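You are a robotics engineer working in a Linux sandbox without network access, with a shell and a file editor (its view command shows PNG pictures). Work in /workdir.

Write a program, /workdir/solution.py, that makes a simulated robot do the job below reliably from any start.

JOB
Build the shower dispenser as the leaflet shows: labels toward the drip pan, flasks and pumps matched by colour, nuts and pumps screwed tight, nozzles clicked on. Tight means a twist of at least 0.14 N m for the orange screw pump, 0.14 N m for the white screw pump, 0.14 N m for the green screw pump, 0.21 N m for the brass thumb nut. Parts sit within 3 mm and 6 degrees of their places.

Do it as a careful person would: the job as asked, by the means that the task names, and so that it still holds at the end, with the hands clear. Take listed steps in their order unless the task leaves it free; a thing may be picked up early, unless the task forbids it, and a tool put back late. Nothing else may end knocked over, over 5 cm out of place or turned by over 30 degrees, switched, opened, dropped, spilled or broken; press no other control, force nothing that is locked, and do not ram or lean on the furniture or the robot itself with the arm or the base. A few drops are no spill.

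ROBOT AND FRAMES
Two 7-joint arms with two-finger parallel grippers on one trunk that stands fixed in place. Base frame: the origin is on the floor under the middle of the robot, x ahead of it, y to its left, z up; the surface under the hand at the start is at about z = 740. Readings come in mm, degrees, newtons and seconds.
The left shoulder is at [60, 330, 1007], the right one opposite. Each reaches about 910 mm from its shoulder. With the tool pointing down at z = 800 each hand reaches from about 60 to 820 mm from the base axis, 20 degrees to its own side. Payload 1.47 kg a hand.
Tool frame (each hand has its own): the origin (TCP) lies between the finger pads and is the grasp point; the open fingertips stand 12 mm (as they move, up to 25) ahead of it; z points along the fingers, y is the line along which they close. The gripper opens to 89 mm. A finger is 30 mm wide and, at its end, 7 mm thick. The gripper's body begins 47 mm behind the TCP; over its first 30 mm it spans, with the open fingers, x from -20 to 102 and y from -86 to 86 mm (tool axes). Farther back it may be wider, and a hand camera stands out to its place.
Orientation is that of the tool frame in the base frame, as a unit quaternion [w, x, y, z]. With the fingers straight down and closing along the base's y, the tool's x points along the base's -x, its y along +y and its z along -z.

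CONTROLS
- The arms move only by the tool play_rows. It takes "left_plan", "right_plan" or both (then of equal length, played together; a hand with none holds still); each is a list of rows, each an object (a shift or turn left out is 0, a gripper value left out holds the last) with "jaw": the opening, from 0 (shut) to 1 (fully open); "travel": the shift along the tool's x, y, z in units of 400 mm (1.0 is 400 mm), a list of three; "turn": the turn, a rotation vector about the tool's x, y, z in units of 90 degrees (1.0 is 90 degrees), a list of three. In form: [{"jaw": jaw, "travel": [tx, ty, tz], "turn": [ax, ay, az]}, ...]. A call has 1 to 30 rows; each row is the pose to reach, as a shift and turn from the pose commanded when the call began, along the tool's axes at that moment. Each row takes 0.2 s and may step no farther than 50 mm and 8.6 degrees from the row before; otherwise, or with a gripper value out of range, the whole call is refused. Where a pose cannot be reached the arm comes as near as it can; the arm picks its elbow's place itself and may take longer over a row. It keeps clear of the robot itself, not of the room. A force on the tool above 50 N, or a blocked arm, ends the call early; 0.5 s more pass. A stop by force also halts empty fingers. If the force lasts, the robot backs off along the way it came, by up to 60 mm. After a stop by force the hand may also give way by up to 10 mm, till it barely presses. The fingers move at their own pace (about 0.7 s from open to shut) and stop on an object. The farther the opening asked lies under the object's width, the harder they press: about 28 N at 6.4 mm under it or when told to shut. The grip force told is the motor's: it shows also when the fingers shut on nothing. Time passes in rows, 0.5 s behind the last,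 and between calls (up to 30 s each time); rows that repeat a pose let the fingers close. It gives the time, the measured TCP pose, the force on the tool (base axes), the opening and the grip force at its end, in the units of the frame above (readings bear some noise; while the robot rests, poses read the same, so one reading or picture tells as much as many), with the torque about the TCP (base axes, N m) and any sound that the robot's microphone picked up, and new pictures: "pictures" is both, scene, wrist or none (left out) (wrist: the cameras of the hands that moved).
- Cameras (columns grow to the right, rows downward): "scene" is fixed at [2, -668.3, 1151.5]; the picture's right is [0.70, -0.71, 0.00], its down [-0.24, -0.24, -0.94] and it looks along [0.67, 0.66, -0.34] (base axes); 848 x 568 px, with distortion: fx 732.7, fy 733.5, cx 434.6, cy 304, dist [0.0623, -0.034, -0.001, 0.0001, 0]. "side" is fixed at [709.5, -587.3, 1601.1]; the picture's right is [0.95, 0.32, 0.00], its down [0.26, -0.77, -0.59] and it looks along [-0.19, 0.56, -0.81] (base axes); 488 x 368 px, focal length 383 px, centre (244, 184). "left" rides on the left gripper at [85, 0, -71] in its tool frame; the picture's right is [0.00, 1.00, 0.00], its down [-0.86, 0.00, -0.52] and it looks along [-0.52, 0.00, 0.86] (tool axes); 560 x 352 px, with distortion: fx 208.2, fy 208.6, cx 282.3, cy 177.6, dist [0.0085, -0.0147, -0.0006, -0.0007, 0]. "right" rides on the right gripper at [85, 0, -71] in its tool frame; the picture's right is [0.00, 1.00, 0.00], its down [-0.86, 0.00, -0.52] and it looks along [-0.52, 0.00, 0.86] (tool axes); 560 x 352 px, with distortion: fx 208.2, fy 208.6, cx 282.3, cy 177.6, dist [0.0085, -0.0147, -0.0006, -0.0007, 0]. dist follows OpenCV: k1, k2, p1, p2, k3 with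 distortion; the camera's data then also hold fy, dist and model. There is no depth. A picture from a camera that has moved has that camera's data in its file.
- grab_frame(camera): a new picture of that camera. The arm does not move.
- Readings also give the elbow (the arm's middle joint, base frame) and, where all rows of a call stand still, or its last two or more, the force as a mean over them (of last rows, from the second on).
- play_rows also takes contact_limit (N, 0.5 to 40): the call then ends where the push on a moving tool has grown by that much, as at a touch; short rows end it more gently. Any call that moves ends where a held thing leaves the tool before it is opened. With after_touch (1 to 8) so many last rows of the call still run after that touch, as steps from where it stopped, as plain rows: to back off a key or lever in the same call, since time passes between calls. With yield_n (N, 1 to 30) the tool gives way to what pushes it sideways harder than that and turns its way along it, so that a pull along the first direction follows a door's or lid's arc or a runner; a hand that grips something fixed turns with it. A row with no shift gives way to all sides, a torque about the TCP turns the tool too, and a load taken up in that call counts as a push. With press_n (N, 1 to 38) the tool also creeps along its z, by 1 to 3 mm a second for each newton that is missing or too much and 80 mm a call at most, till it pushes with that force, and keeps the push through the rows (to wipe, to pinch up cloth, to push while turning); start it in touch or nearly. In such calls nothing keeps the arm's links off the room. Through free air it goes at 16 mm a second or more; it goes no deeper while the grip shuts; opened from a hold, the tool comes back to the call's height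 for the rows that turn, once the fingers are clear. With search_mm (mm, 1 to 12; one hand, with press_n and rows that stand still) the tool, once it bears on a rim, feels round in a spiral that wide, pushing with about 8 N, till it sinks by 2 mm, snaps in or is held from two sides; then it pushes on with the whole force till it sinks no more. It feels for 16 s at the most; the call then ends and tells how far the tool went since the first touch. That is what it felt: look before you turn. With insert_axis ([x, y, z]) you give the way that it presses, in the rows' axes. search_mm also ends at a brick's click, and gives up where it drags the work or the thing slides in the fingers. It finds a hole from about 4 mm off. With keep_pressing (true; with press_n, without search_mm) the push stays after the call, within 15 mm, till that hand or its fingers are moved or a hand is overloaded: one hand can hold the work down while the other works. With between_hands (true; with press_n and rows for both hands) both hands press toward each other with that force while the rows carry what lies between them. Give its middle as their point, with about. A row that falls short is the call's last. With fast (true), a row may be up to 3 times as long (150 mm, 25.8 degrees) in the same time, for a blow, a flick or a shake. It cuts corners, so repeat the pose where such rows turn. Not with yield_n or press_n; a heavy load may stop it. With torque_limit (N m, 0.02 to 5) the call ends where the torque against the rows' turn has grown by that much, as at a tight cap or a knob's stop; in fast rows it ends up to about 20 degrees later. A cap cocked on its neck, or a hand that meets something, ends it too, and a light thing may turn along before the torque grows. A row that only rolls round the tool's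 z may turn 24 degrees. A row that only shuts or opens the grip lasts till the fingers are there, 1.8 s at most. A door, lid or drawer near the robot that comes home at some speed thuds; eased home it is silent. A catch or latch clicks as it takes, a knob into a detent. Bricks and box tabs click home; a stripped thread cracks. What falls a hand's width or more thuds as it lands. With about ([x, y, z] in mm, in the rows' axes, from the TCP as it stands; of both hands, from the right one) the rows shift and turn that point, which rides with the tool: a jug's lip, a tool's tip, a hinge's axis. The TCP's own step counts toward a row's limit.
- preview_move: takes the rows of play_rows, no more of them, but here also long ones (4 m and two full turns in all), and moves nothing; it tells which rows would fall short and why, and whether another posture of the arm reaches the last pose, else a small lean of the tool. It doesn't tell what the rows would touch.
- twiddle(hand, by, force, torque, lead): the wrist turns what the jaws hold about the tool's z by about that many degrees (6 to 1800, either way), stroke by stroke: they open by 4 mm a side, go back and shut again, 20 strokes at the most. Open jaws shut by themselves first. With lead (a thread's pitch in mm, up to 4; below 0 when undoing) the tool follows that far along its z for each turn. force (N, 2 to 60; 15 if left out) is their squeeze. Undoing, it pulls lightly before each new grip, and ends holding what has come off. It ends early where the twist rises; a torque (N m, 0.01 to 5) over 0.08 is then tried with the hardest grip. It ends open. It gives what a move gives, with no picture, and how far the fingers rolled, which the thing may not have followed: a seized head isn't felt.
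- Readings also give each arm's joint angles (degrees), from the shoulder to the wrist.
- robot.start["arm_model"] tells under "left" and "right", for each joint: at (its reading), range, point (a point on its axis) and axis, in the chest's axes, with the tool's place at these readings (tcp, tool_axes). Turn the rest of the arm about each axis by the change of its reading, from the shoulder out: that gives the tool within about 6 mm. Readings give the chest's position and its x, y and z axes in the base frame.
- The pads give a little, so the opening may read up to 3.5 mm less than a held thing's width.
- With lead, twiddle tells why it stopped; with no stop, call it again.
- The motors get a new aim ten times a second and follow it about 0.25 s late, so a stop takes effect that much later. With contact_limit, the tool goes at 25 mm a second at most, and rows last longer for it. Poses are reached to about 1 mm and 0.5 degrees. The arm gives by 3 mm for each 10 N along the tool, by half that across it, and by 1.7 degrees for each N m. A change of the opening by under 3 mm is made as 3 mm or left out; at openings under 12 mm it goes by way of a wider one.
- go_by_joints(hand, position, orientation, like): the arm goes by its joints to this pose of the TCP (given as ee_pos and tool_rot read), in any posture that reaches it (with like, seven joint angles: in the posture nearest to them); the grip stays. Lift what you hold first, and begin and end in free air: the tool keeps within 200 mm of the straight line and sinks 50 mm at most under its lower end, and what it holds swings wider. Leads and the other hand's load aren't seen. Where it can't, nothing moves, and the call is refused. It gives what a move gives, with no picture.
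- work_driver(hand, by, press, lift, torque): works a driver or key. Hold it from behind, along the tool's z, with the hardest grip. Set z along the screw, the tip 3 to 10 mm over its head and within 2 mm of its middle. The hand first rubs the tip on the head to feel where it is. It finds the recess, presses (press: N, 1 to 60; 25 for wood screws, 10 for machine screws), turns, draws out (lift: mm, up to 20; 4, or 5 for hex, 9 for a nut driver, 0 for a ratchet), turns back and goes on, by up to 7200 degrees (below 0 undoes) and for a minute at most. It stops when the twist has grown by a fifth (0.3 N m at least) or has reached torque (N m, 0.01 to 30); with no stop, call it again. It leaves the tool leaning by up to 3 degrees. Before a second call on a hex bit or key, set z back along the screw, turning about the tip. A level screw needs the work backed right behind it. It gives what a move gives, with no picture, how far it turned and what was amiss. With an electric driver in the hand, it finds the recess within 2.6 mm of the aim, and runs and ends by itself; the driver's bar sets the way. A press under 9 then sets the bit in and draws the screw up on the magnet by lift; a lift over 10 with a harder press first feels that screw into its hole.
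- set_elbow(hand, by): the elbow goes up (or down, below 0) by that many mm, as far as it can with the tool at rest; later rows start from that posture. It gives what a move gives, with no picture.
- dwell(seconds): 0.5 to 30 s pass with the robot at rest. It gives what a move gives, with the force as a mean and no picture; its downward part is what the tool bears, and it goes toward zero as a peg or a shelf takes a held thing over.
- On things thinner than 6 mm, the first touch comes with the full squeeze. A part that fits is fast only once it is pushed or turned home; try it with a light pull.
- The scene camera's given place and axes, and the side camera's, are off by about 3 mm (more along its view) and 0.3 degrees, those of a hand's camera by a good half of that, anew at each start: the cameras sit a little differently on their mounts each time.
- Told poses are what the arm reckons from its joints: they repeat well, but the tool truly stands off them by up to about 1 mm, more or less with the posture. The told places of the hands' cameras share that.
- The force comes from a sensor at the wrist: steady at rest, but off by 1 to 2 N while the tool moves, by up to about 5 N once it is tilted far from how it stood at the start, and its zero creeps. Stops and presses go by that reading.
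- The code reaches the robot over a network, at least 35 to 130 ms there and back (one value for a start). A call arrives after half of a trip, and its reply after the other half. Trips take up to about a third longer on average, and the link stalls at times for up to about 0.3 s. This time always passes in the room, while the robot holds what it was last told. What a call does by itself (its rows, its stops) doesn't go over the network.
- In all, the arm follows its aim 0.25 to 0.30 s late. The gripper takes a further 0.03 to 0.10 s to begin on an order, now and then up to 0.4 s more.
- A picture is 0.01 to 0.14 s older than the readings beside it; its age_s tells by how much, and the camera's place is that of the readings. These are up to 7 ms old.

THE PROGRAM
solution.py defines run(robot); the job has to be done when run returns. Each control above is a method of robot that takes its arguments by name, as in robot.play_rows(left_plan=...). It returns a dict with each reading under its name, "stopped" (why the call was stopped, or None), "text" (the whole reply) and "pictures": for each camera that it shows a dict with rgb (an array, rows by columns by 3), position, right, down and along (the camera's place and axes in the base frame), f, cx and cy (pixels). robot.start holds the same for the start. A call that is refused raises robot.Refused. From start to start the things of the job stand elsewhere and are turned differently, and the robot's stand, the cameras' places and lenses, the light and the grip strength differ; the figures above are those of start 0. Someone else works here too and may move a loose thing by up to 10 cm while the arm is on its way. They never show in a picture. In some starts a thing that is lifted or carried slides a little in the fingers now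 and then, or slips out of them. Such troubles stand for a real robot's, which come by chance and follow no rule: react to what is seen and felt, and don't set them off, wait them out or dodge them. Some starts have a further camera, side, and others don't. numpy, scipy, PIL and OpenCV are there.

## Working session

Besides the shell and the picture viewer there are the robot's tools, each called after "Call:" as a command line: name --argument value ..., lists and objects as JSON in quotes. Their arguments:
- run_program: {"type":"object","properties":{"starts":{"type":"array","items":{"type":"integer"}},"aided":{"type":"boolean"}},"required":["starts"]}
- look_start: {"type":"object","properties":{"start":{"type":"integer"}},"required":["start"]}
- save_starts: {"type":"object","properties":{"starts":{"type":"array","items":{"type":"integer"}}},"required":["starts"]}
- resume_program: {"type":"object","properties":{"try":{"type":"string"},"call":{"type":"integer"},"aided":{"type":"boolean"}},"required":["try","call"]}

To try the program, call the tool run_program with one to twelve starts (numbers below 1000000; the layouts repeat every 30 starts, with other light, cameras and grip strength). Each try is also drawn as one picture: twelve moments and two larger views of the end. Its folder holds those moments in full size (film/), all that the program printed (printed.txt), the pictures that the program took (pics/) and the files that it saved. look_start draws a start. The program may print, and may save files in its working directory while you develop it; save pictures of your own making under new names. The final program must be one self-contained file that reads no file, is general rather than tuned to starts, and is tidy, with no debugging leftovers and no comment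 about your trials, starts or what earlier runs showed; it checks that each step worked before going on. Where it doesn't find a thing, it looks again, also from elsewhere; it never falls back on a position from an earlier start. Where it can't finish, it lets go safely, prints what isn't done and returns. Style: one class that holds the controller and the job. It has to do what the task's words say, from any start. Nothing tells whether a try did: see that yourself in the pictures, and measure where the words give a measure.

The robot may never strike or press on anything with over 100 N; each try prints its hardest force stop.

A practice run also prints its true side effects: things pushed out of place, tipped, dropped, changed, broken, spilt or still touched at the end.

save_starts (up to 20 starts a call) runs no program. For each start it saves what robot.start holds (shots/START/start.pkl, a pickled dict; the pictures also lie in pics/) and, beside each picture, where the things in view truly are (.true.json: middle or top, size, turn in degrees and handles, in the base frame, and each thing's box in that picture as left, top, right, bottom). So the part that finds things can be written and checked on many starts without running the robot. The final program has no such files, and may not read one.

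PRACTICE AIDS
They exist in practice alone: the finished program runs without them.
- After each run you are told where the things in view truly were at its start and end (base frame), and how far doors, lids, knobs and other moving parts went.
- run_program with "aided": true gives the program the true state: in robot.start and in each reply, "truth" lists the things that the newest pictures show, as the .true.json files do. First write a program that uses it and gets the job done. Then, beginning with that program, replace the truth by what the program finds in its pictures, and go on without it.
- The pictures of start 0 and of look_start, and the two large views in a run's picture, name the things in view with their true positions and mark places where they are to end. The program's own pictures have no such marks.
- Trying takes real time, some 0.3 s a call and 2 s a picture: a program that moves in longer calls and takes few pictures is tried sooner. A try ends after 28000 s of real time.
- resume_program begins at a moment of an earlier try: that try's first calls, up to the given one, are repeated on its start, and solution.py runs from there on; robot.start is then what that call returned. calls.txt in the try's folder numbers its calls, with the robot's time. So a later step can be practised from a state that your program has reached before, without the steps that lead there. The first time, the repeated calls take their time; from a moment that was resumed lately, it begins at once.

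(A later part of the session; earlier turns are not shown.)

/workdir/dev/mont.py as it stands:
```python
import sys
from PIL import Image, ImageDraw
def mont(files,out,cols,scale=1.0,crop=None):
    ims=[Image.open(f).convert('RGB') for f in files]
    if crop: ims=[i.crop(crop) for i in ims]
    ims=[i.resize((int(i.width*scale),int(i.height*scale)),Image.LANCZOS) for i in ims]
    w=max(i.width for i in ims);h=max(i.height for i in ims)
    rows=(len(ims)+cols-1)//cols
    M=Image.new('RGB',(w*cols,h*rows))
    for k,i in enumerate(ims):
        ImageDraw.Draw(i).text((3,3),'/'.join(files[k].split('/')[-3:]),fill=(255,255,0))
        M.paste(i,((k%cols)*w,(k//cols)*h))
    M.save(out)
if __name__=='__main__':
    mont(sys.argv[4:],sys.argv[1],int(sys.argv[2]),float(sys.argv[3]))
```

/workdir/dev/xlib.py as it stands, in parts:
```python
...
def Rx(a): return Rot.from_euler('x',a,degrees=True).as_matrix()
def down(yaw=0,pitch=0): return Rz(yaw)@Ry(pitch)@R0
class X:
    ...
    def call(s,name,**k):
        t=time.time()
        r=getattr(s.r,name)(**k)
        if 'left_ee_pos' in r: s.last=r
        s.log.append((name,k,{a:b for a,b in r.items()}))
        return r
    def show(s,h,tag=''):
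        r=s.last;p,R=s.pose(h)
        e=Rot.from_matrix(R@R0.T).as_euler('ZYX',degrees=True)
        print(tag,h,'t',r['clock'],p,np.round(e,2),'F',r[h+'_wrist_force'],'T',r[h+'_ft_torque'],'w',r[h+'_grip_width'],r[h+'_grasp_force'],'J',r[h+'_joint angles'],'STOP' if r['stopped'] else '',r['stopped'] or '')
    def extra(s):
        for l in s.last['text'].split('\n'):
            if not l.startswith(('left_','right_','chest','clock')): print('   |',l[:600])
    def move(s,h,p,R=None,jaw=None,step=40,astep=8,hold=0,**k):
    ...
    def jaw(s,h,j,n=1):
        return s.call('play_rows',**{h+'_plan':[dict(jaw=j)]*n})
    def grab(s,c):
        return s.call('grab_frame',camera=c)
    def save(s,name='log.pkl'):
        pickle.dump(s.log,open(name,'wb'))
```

View /workdir/v/a.png

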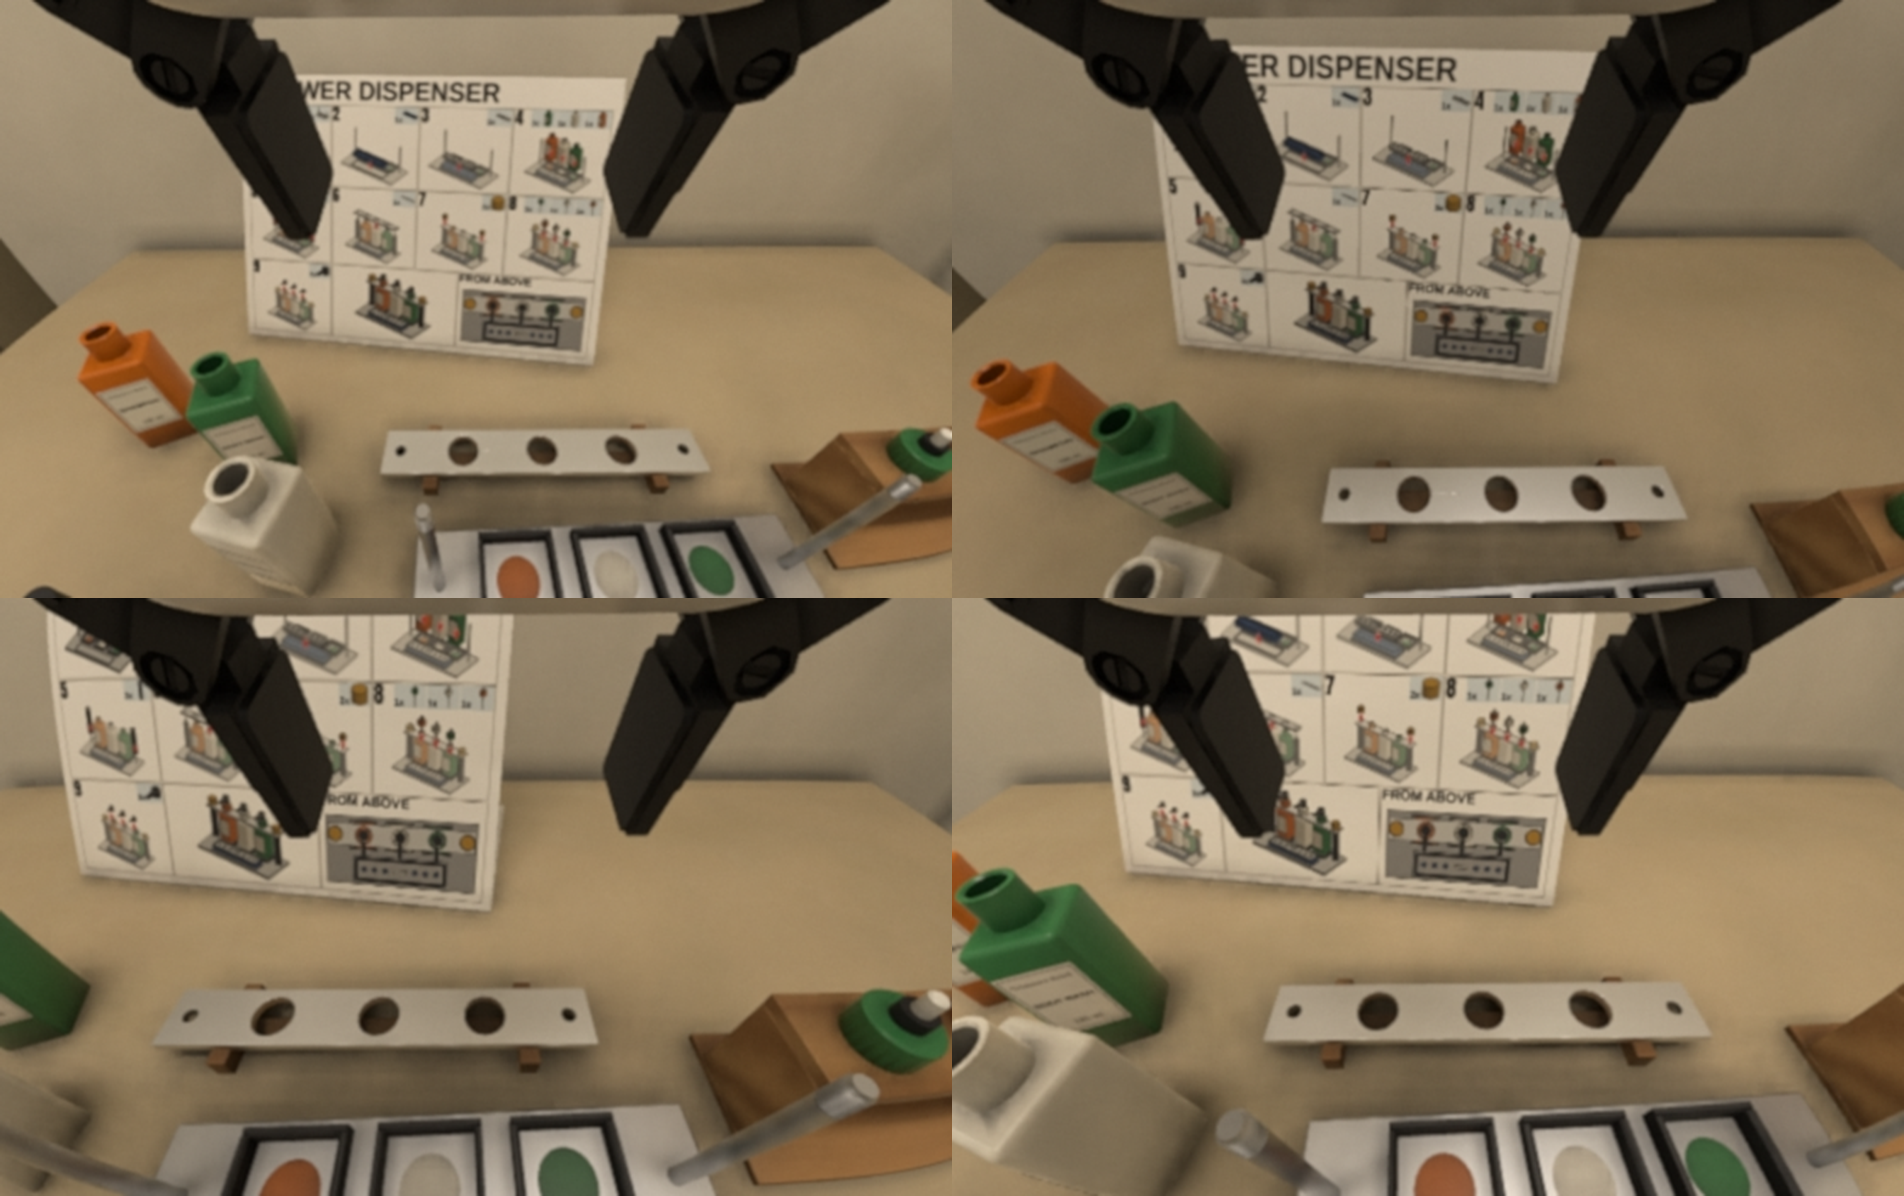

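View /workdir/v/c.png

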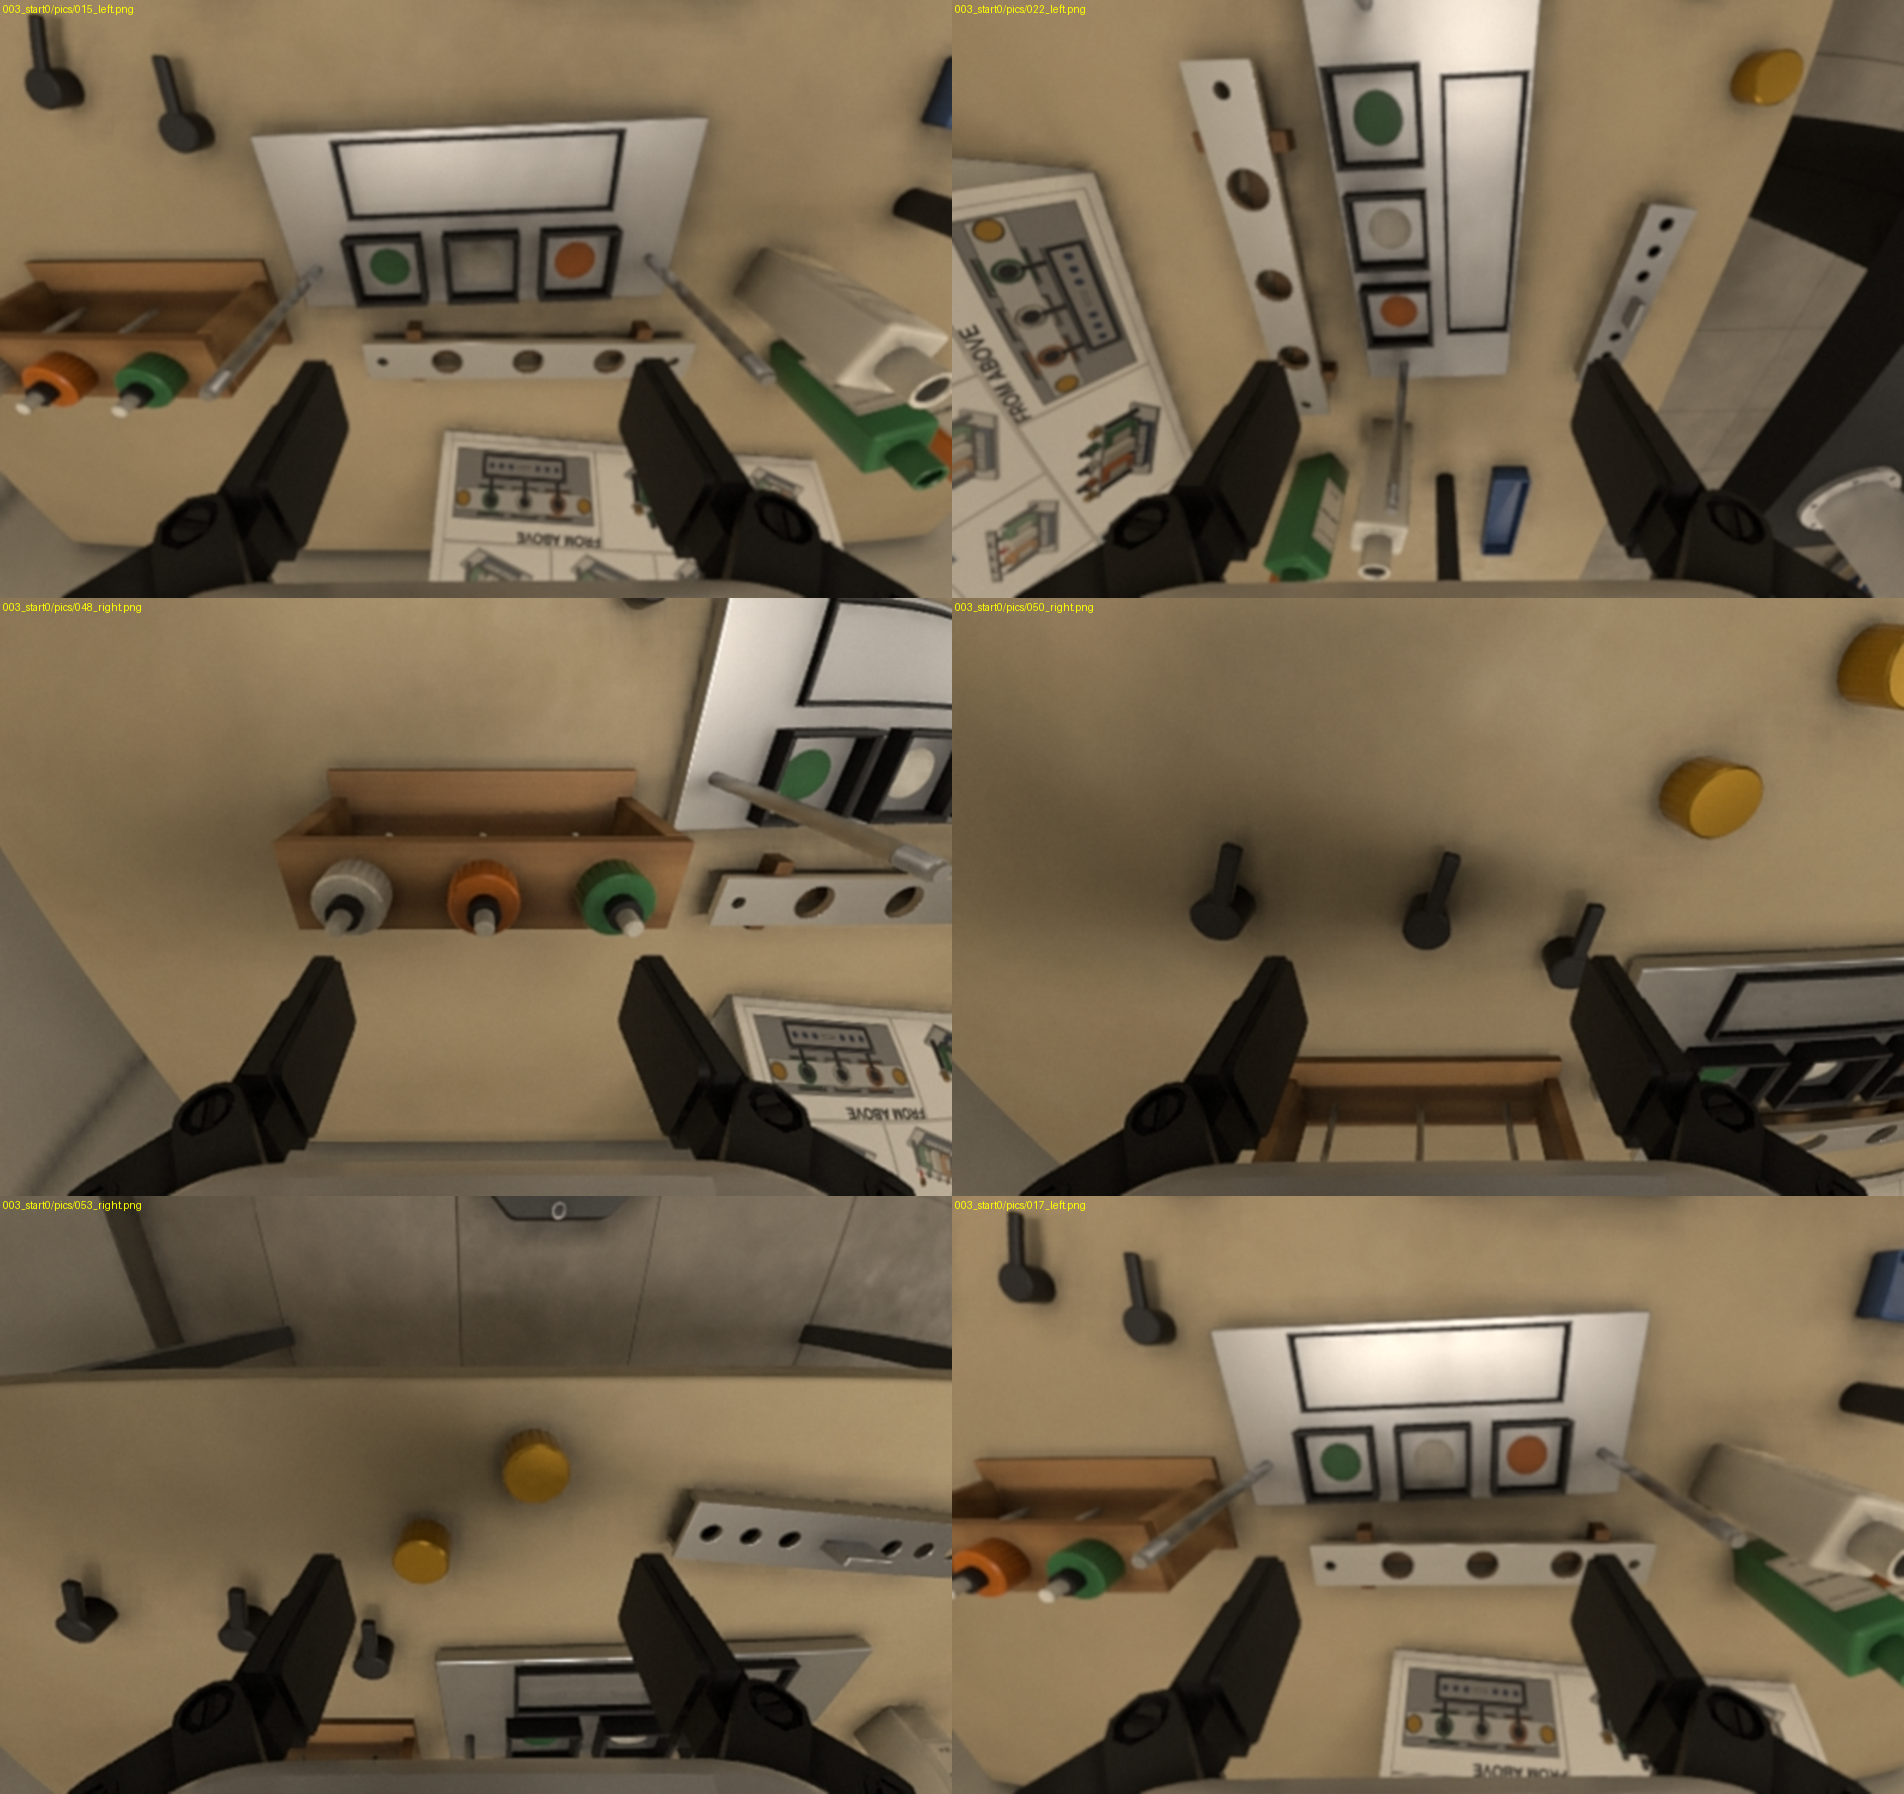

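```bash
cd /workdir; cat > dev/x2.py <<'E'
def run(robot):
    x=X(robot)
    def look(h,p,R,tag,**k):
        x.move(h,p,R,hold=1,**k); x.show(h,tag); r=x.grab(h)
    x.move('right',[400,-330,1050],down())
    # precision test
    x.move('left',[520,200,960],down(20)); x.show('left','a')
    for i in range(3):
        x.call('dwell',seconds=0.5); x.show('left','dwell')
    for i in range(3):
        x.move('left',[520,200,960],down(20)); x.show('left','corr')
    for d in [0.3,0.6,0.9,1.2,0.9,0.6]:
        x.move('left',[520+d,200,960],down(20)); x.show('left','step%.1f'%d)
    look('left',[600,-40,930],down(0),'base')
    look('left',[600,-40,930],down(60),'base')
    look('left',[600,-40,930],down(120),'base')
    look('left',[600,-40,930],down(180),'base')
    look('left',[570,-20,850],down(90),'base')
    look('left',[570,40,850],down(90),'base')
    look('left',[570,-40,850],down(90),'base')
    x.move('left',[570,-40,920],down(90))
    look('left',[446,26,900],down(90),'grid')
    look('left',[446,26,820],down(90),'grid')
    look('left',[420,10,820],down(45),'grid')
    look('left',[446,26,820],down(0),'grid')
    look('left',[446,26,800],down(0,-20),'grid')
    x.move('left',[446,26,920],down(0))
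    look('left',[439,167,900],down(0),'sleeve')
    look('left',[439,167,900],down(90),'sleeve')
    look('left',[500,330,890],down(90),'pan')
    look('left',[480,350,890],down(0),'pan')
    look('left',[480,350,820],down(0),'pan')
    x.move('left',[480,350,930],down(0))
    look('left',[645,188,920],down(0),'white')
    look('left',[645,188,920],down(90),'white')
    look('left',[645,188,920],down(160),'white')
    look('left',[720,243,920],down(20,-10),'green')
    look('left',[720,340,920],down(20,-10),'orange')
    look('left',[700,340,920],down(110),'orange')
    look('left',[690,60,920],down(90),'yoke')
    x.move('left',[450,250,1000],down(0))
    for j in [1,.75,.5,.25,0,1]:
        x.jaw('left',j); x.show('left','jaw'); x.grab('left')
    look('right',[670,-300,900],down(0),'pumps')
    look('right',[670,-300,900],down(-90),'pumps')
    look('right',[670,-300,900],down(-160),'pumps')
    x.move('right',[590,-300,900],down(0))
    look('right',[590,-300,860],down(0,-25),'pumps')
    x.move('right',[500,-290,880],down(0))
    look('right',[500,-290,800],down(0),'noz')
    look('right',[500,-290,800],down(-90),'noz')
    look('right',[480,-290,800],down(-150),'noz')
    look('right',[410,-150,800],down(-90),'nut')
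    look('right',[430,-150,800],down(0),'nut')
    x.move('right',[560,-100,920],down(0))
    look('right',[600,-40,930],down(0),'base')
    look('right',[600,-40,930],down(-60),'base')
    look('right',[600,-40,930],down(-120),'base')
    look('right',[600,-40,930],down(-180),'base')
    # look at the other gripper
    x.move('right',[450,-200,1000],down(-90))
    x.move('left',[450,150,930],down(0))
    look('right',[450,-60,1000],Rx(50)@down(-90),'grip')
    x.grab('scene')
    x.move('right',[450,-200,1000],down(-90))
    x.move('right',[430,-330,900],down(0))
    x.move('right',[430,-330,780],down(0),jaw=0)
    x.move('right',[430,-330,750],down(0),contact_limit=3,step=3);x.show('right','touch');x.extra()
    x.call('dwell',seconds=0.5); x.show('right','dwell')
    x.move('right',[430,-330,780],down(0));x.show('right','up')
    x.move('right',[430,-330,780],down(0),jaw=1);x.jaw('right',1)
    x.move('right',[430,-330,740],down(0),contact_limit=3,step=10);x.show('right','touch');x.extra()
    x.call('dwell',seconds=0.5); x.show('right','dwell')
    x.move('right',[430,-330,800],down(0));x.show('right','up')
    x.save()
E
cat dev/xlib.py dev/x2.py > solution.py
```

```text
(no output)
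```

Call:
run_program --starts '[0]'

```text
start 0: the program ran to its end; ended at 150 s after 123 calls; force stops 0; side effects: none; picture: runs/004_start0/film.png
truly, at the start (base frame, mm): dispenser base middle [600.0, -40.0, 809.0], turned -88.0 degrees; square shampoo flask middle [756.0, 351.0, 803.0], turned -65.0 degrees; square conditioner flask middle [645.0, 188.0, 803.0], turned -101.0 degrees; square body wash flask middle [723.0, 243.0, 803.0], turned -70.0 degrees; yoke plate middle [715.0, 0.0, 759.0], turned -90.0 degrees; post sleeve middle [439.0, 167.0, 793.0], turned -95.0 degrees; post sleeve middle [587.0, 269.0, 793.0], turned -80.0 degrees; blue drip pan middle [515.0, 330.0, 750.0], turned -91.0 degrees; drip grid middle [446.0, 26.0, 755.0], turned -96.0 degrees; orange screw pump middle [670.0, -300.0, 803.0], turned -90.0 degrees; black nozzle middle [527.0, -219.0, 749.0], turned -96.0 degrees; white screw pump middle [670.0, -360.0, 803.0], turned -90.0 degrees; black nozzle middle [500.0, -290.0, 749.0], turned -107.0 degrees; green screw pump middle [670.0, -240.0, 803.0], turned -90.0 degrees; black nozzle middle [495.0, -385.0, 749.0], turned -116.0 degrees; brass thumb nut middle [406.0, -128.0, 750.0], turned -84.0 degrees
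truly, at the end (base frame, mm): dispenser base middle [600.0, -40.0, 809.0], turned -88.0 degrees; square shampoo flask middle [756.0, 351.0, 803.0], turned -65.0 degrees; square conditioner flask middle [645.0, 188.0, 803.0], turned -101.0 degrees; square body wash flask middle [723.0, 243.0, 803.0], turned -70.0 degrees; yoke plate middle [715.0, 0.0, 759.0], turned -90.0 degrees; post sleeve middle [439.0, 167.0, 793.0], turned -95.0 degrees; post sleeve middle [587.0, 269.0, 793.0], turned -80.0 degrees; blue drip pan middle [515.0, 330.0, 750.0], turned -91.0 degrees; drip grid middle [446.0, 26.0, 755.0], turned -96.0 degrees; orange screw pump middle [670.0, -300.0, 803.0], turned -90.0 degrees; black nozzle middle [527.0, -219.0, 749.0], turned -96.0 degrees; white screw pump middle [670.0, -360.0, 803.0], turned -90.0 degrees; black nozzle middle [500.0, -290.0, 749.0], turned -107.0 degrees; green screw pump middle [670.0, -240.0, 803.0], turned -90.0 degrees; black nozzle middle [495.0, -385.0, 749.0], turned -116.0 degrees; brass thumb nut middle [406.0, -128.0, 750.0], turned -84.0 degrees
1.7 [600.1 -40.  929.7] [-5.99e+01 -2.60e-01  2.00e-02] F [-0.4, -0.6, 0.1] T [0.09, -0.07, 0.0] w 88.7 0.0 J [169.9, -42.8, -123.4, 80.9, -36.2, 75.4, -71.6]  
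base right t 124.2 [600.1 -40.  929.9] [-1.201e+02  1.000e-01  6.000e-02] F [-0.3, -0.3, 0.0] T [0.04, -0.04, 0.0] w 88.7 0.0 J [169.4, -43.1, -122.6, 81.0, -36.5, 75.4, -11.3]  
base right t 126.8 [600.4 -40.5 930.2] [ 1.7977e+02 -0.0000e+00 -1.1000e-01] F [-0.3, -0.4, 0.0] T [0.05, -0.05, -0.01] w 88.7 0.1 J [170.3, -42.1, -124.6, 81.0, -34.8, 74.9, 47.8]  
grip right t 133.6 [ 449.1  -59.7 1000.7] [-90.11  50.23  -0.23] F [0.7, -1.3, 0.1] T [0.08, 0.06, 0.07] w 88.7 0.1 J [108.6, -70.1, -77.2, 135.9, -37.8, 40.7, -39.2]  
touch right t 142.3 [ 429.9 -330.   764.4] [ 0.11 -0.23  0.23] F [-0.3, 0.0, 0.6] T [0.03, -0.01, 0.0] w 0.0 22.5 J [91.2, -78.8, -91.7, 142.5, -84.5, 79.8, -126.9] STOP stopped in row 8 (right hand): the force on the tool changed by as much as was asked; the commanded pose now lies on the row's line, as far along as the tool got
   | right joints allow a turn about the tool's z of: [340.0, -40.0]
   | stopped in row 8 (right hand): the force on the tool changed by as much as was asked; the commanded pose now lies on the row's line, as far along as the tool got
dwell right t 143.4 [ 429.9 -330.1  764.4] [-0.   -0.23  0.23] F [-0.3, -0.1, 0.4] T [0.03, -0.03, 0.0] w 0.0 23.1 J [91.2, -78.8, -91.7, 142.5, -84.5, 79.8, -126.9]  
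up right t 144.2 [ 430.7 -330.3  780.1] [-0.    0.11 -0.11] F [-0.2, -0.2, -0.4] T [0.03, -0.03, -0.01] w 0.0 22.7 J [91.3, -77.7, -89.1, 142.1, -81.6, 81.1, -127.2]  
touch right t 148.0 [ 429.6 -329.5  752.4] [ 0.11  0.11 -0.11] F [-0.7, -0.5, 1.1] T [0.1, -0.05, 0.02] w 88.7 0.5 J [92.1, -78.9, -93.8, 142.3, -86.1, 79.1, -126.4] STOP stopped in row 5 (right hand): the force on the tool changed by as much as was asked; the commanded pose now lies on the row's line, as far along as the tool got
   | right joints allow a turn about the tool's z of: [300.0, -40.0]
   | stopped in row 5 (right hand): the force on the tool changed by as much as was asked; the commanded pose now lies on the row's line, as far along as the tool got
dwell right t 149.1 [ 429.5 -329.5  752.4] [-0.    0.11 -0.11] F [-0.1, -0.4, 0.7] T [0.1, -0.02, 0.01] w 88.7 0.0 J [92.1, -78.9, -93.8, 142.3, -86.1, 79.1, -126.4]  
up right t 150.4 [ 429.7 -330.6  799.8] [-0.   -0.23  0.23] F [-0.1, 0.0, -0.3] T [0.01, -0.02, -0.01] w 88.7 0.1 J [90.0, -76.7, -85.7, 142.4, -78.5, 81.7, -128.0]
```

```bash
cd /workdir; head -14 runs/004_start0/printed.txt | cut -c1-75; grep -c STOP runs/004_start0/printed.txt; ls runs/004_start0/pics/*.png | xargs -n1 basename | tr '\n' ' '; cat > dev/q.py <<'E'
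import pickle,sys
L=pickle.load(open('runs/004_start0/log.pkl','rb'))
for i,(n,k,r) in enumerate(L):
    if n=='grab_frame' and i<20: print(i,r['text'][:400], r['taken'])
E
python3 dev/q.py
```

```text
a left t 2.8 [520.1 200.6 959.3] [20.04  0.    0.  ] F [0.1, 0.3, 0.0] T [-
dwell left t 3.9 [519.3 200.5 960.3] [19.92 -0.11 -0.02] F [-0.4, 0.2, 0.4]
dwell left t 4.9 [519.3 200.5 960.3] [19.92 -0.11 -0.02] F [-0.3, 0.1, 0.5]
dwell left t 6.0 [519.3 200.5 960.3] [19.92 -0.11 -0.02] F [-0.4, 0.2, 0.5]
corr left t 6.8 [520.  199.6 960.2] [19.92 -0.11 -0.02] F [-0.1, 0.4, 0.3] 
corr left t 7.7 [520.  199.6 960.2] [19.92 -0.11 -0.02] F [-0.2, 0.2, 0.0] 
corr left t 8.5 [521.1 200.6 959.2] [20.51  0.54  0.21] F [-0.2, 0.0, 0.3] 
step0.3 left t 9.4 [519.9 199.8 960.4] [19.92 -0.11 -0.02] F [-0.1, 0.0, 0.
step0.6 left t 10.2 [520.  199.9 960.4] [19.92 -0.09 -0.13] F [-0.3, -0.1, 
step0.9 left t 11.1 [520.7 200.6 959.1] [20.04 -0.09 -0.13] F [0.1, -0.1, 0
step1.2 left t 12.0 [521.4 199.6 960.2] [19.92 -0.09 -0.13] F [-0.2, 0.2, 0
step0.9 left t 12.8 [521.5 199.5 960.3] [19.92  0.05  0.36] F [-0.1, -0.1, 
step0.6 left t 13.6 [519.9 201.  960.2] [19.92 -0.09 -0.13] F [0.1, 0.0, 0.
base left t 16.0 [600.  -40.3 929.5] [0.11 0.34 0.  ] F [0.1, -0.1, 0.7] T 
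2
000_left.png 000_right.png 000_scene.png 000_side.png 018_left.png 021_left.png 023_left.png 026_left.png 029_left.png 031_left.png 033_left.png 037_left.png 039_left.png 041_left.png 044_left.png 046_left.png 050_left.png 052_left.png 055_left.png 057_left.png 059_left.png 063_left.png 066_left.png 068_left.png 071_left.png 073_left.png 075_left.png 078_left.png 082_left.png 084_left.png 086_left.png 088_left.png 091_left.png 093_left.png 095_right.png 098_right.png 100_right.png 104_right.png 107_right.png 110_right.png 112_right.png 114_right.png 117_right.png 120_right.png 122_right.png 125_right.png 127_right.png 132_right.png 133_scene.png 15 taken 
17 taken 
19 taken 
```

```bash
cd /workdir; P=runs/004_start0/pics; python3 dev/mont.py v/a.png 2 1.6 $P/{029,033,039,044,046,050,059,063}_left.png;  python3 dev/mont.py v/b.png 2 1.6 $P/{066_left,073_left,088_left,098_right,104_right,107_right,110_right,132_right}.png
```

```text
(no output)
```

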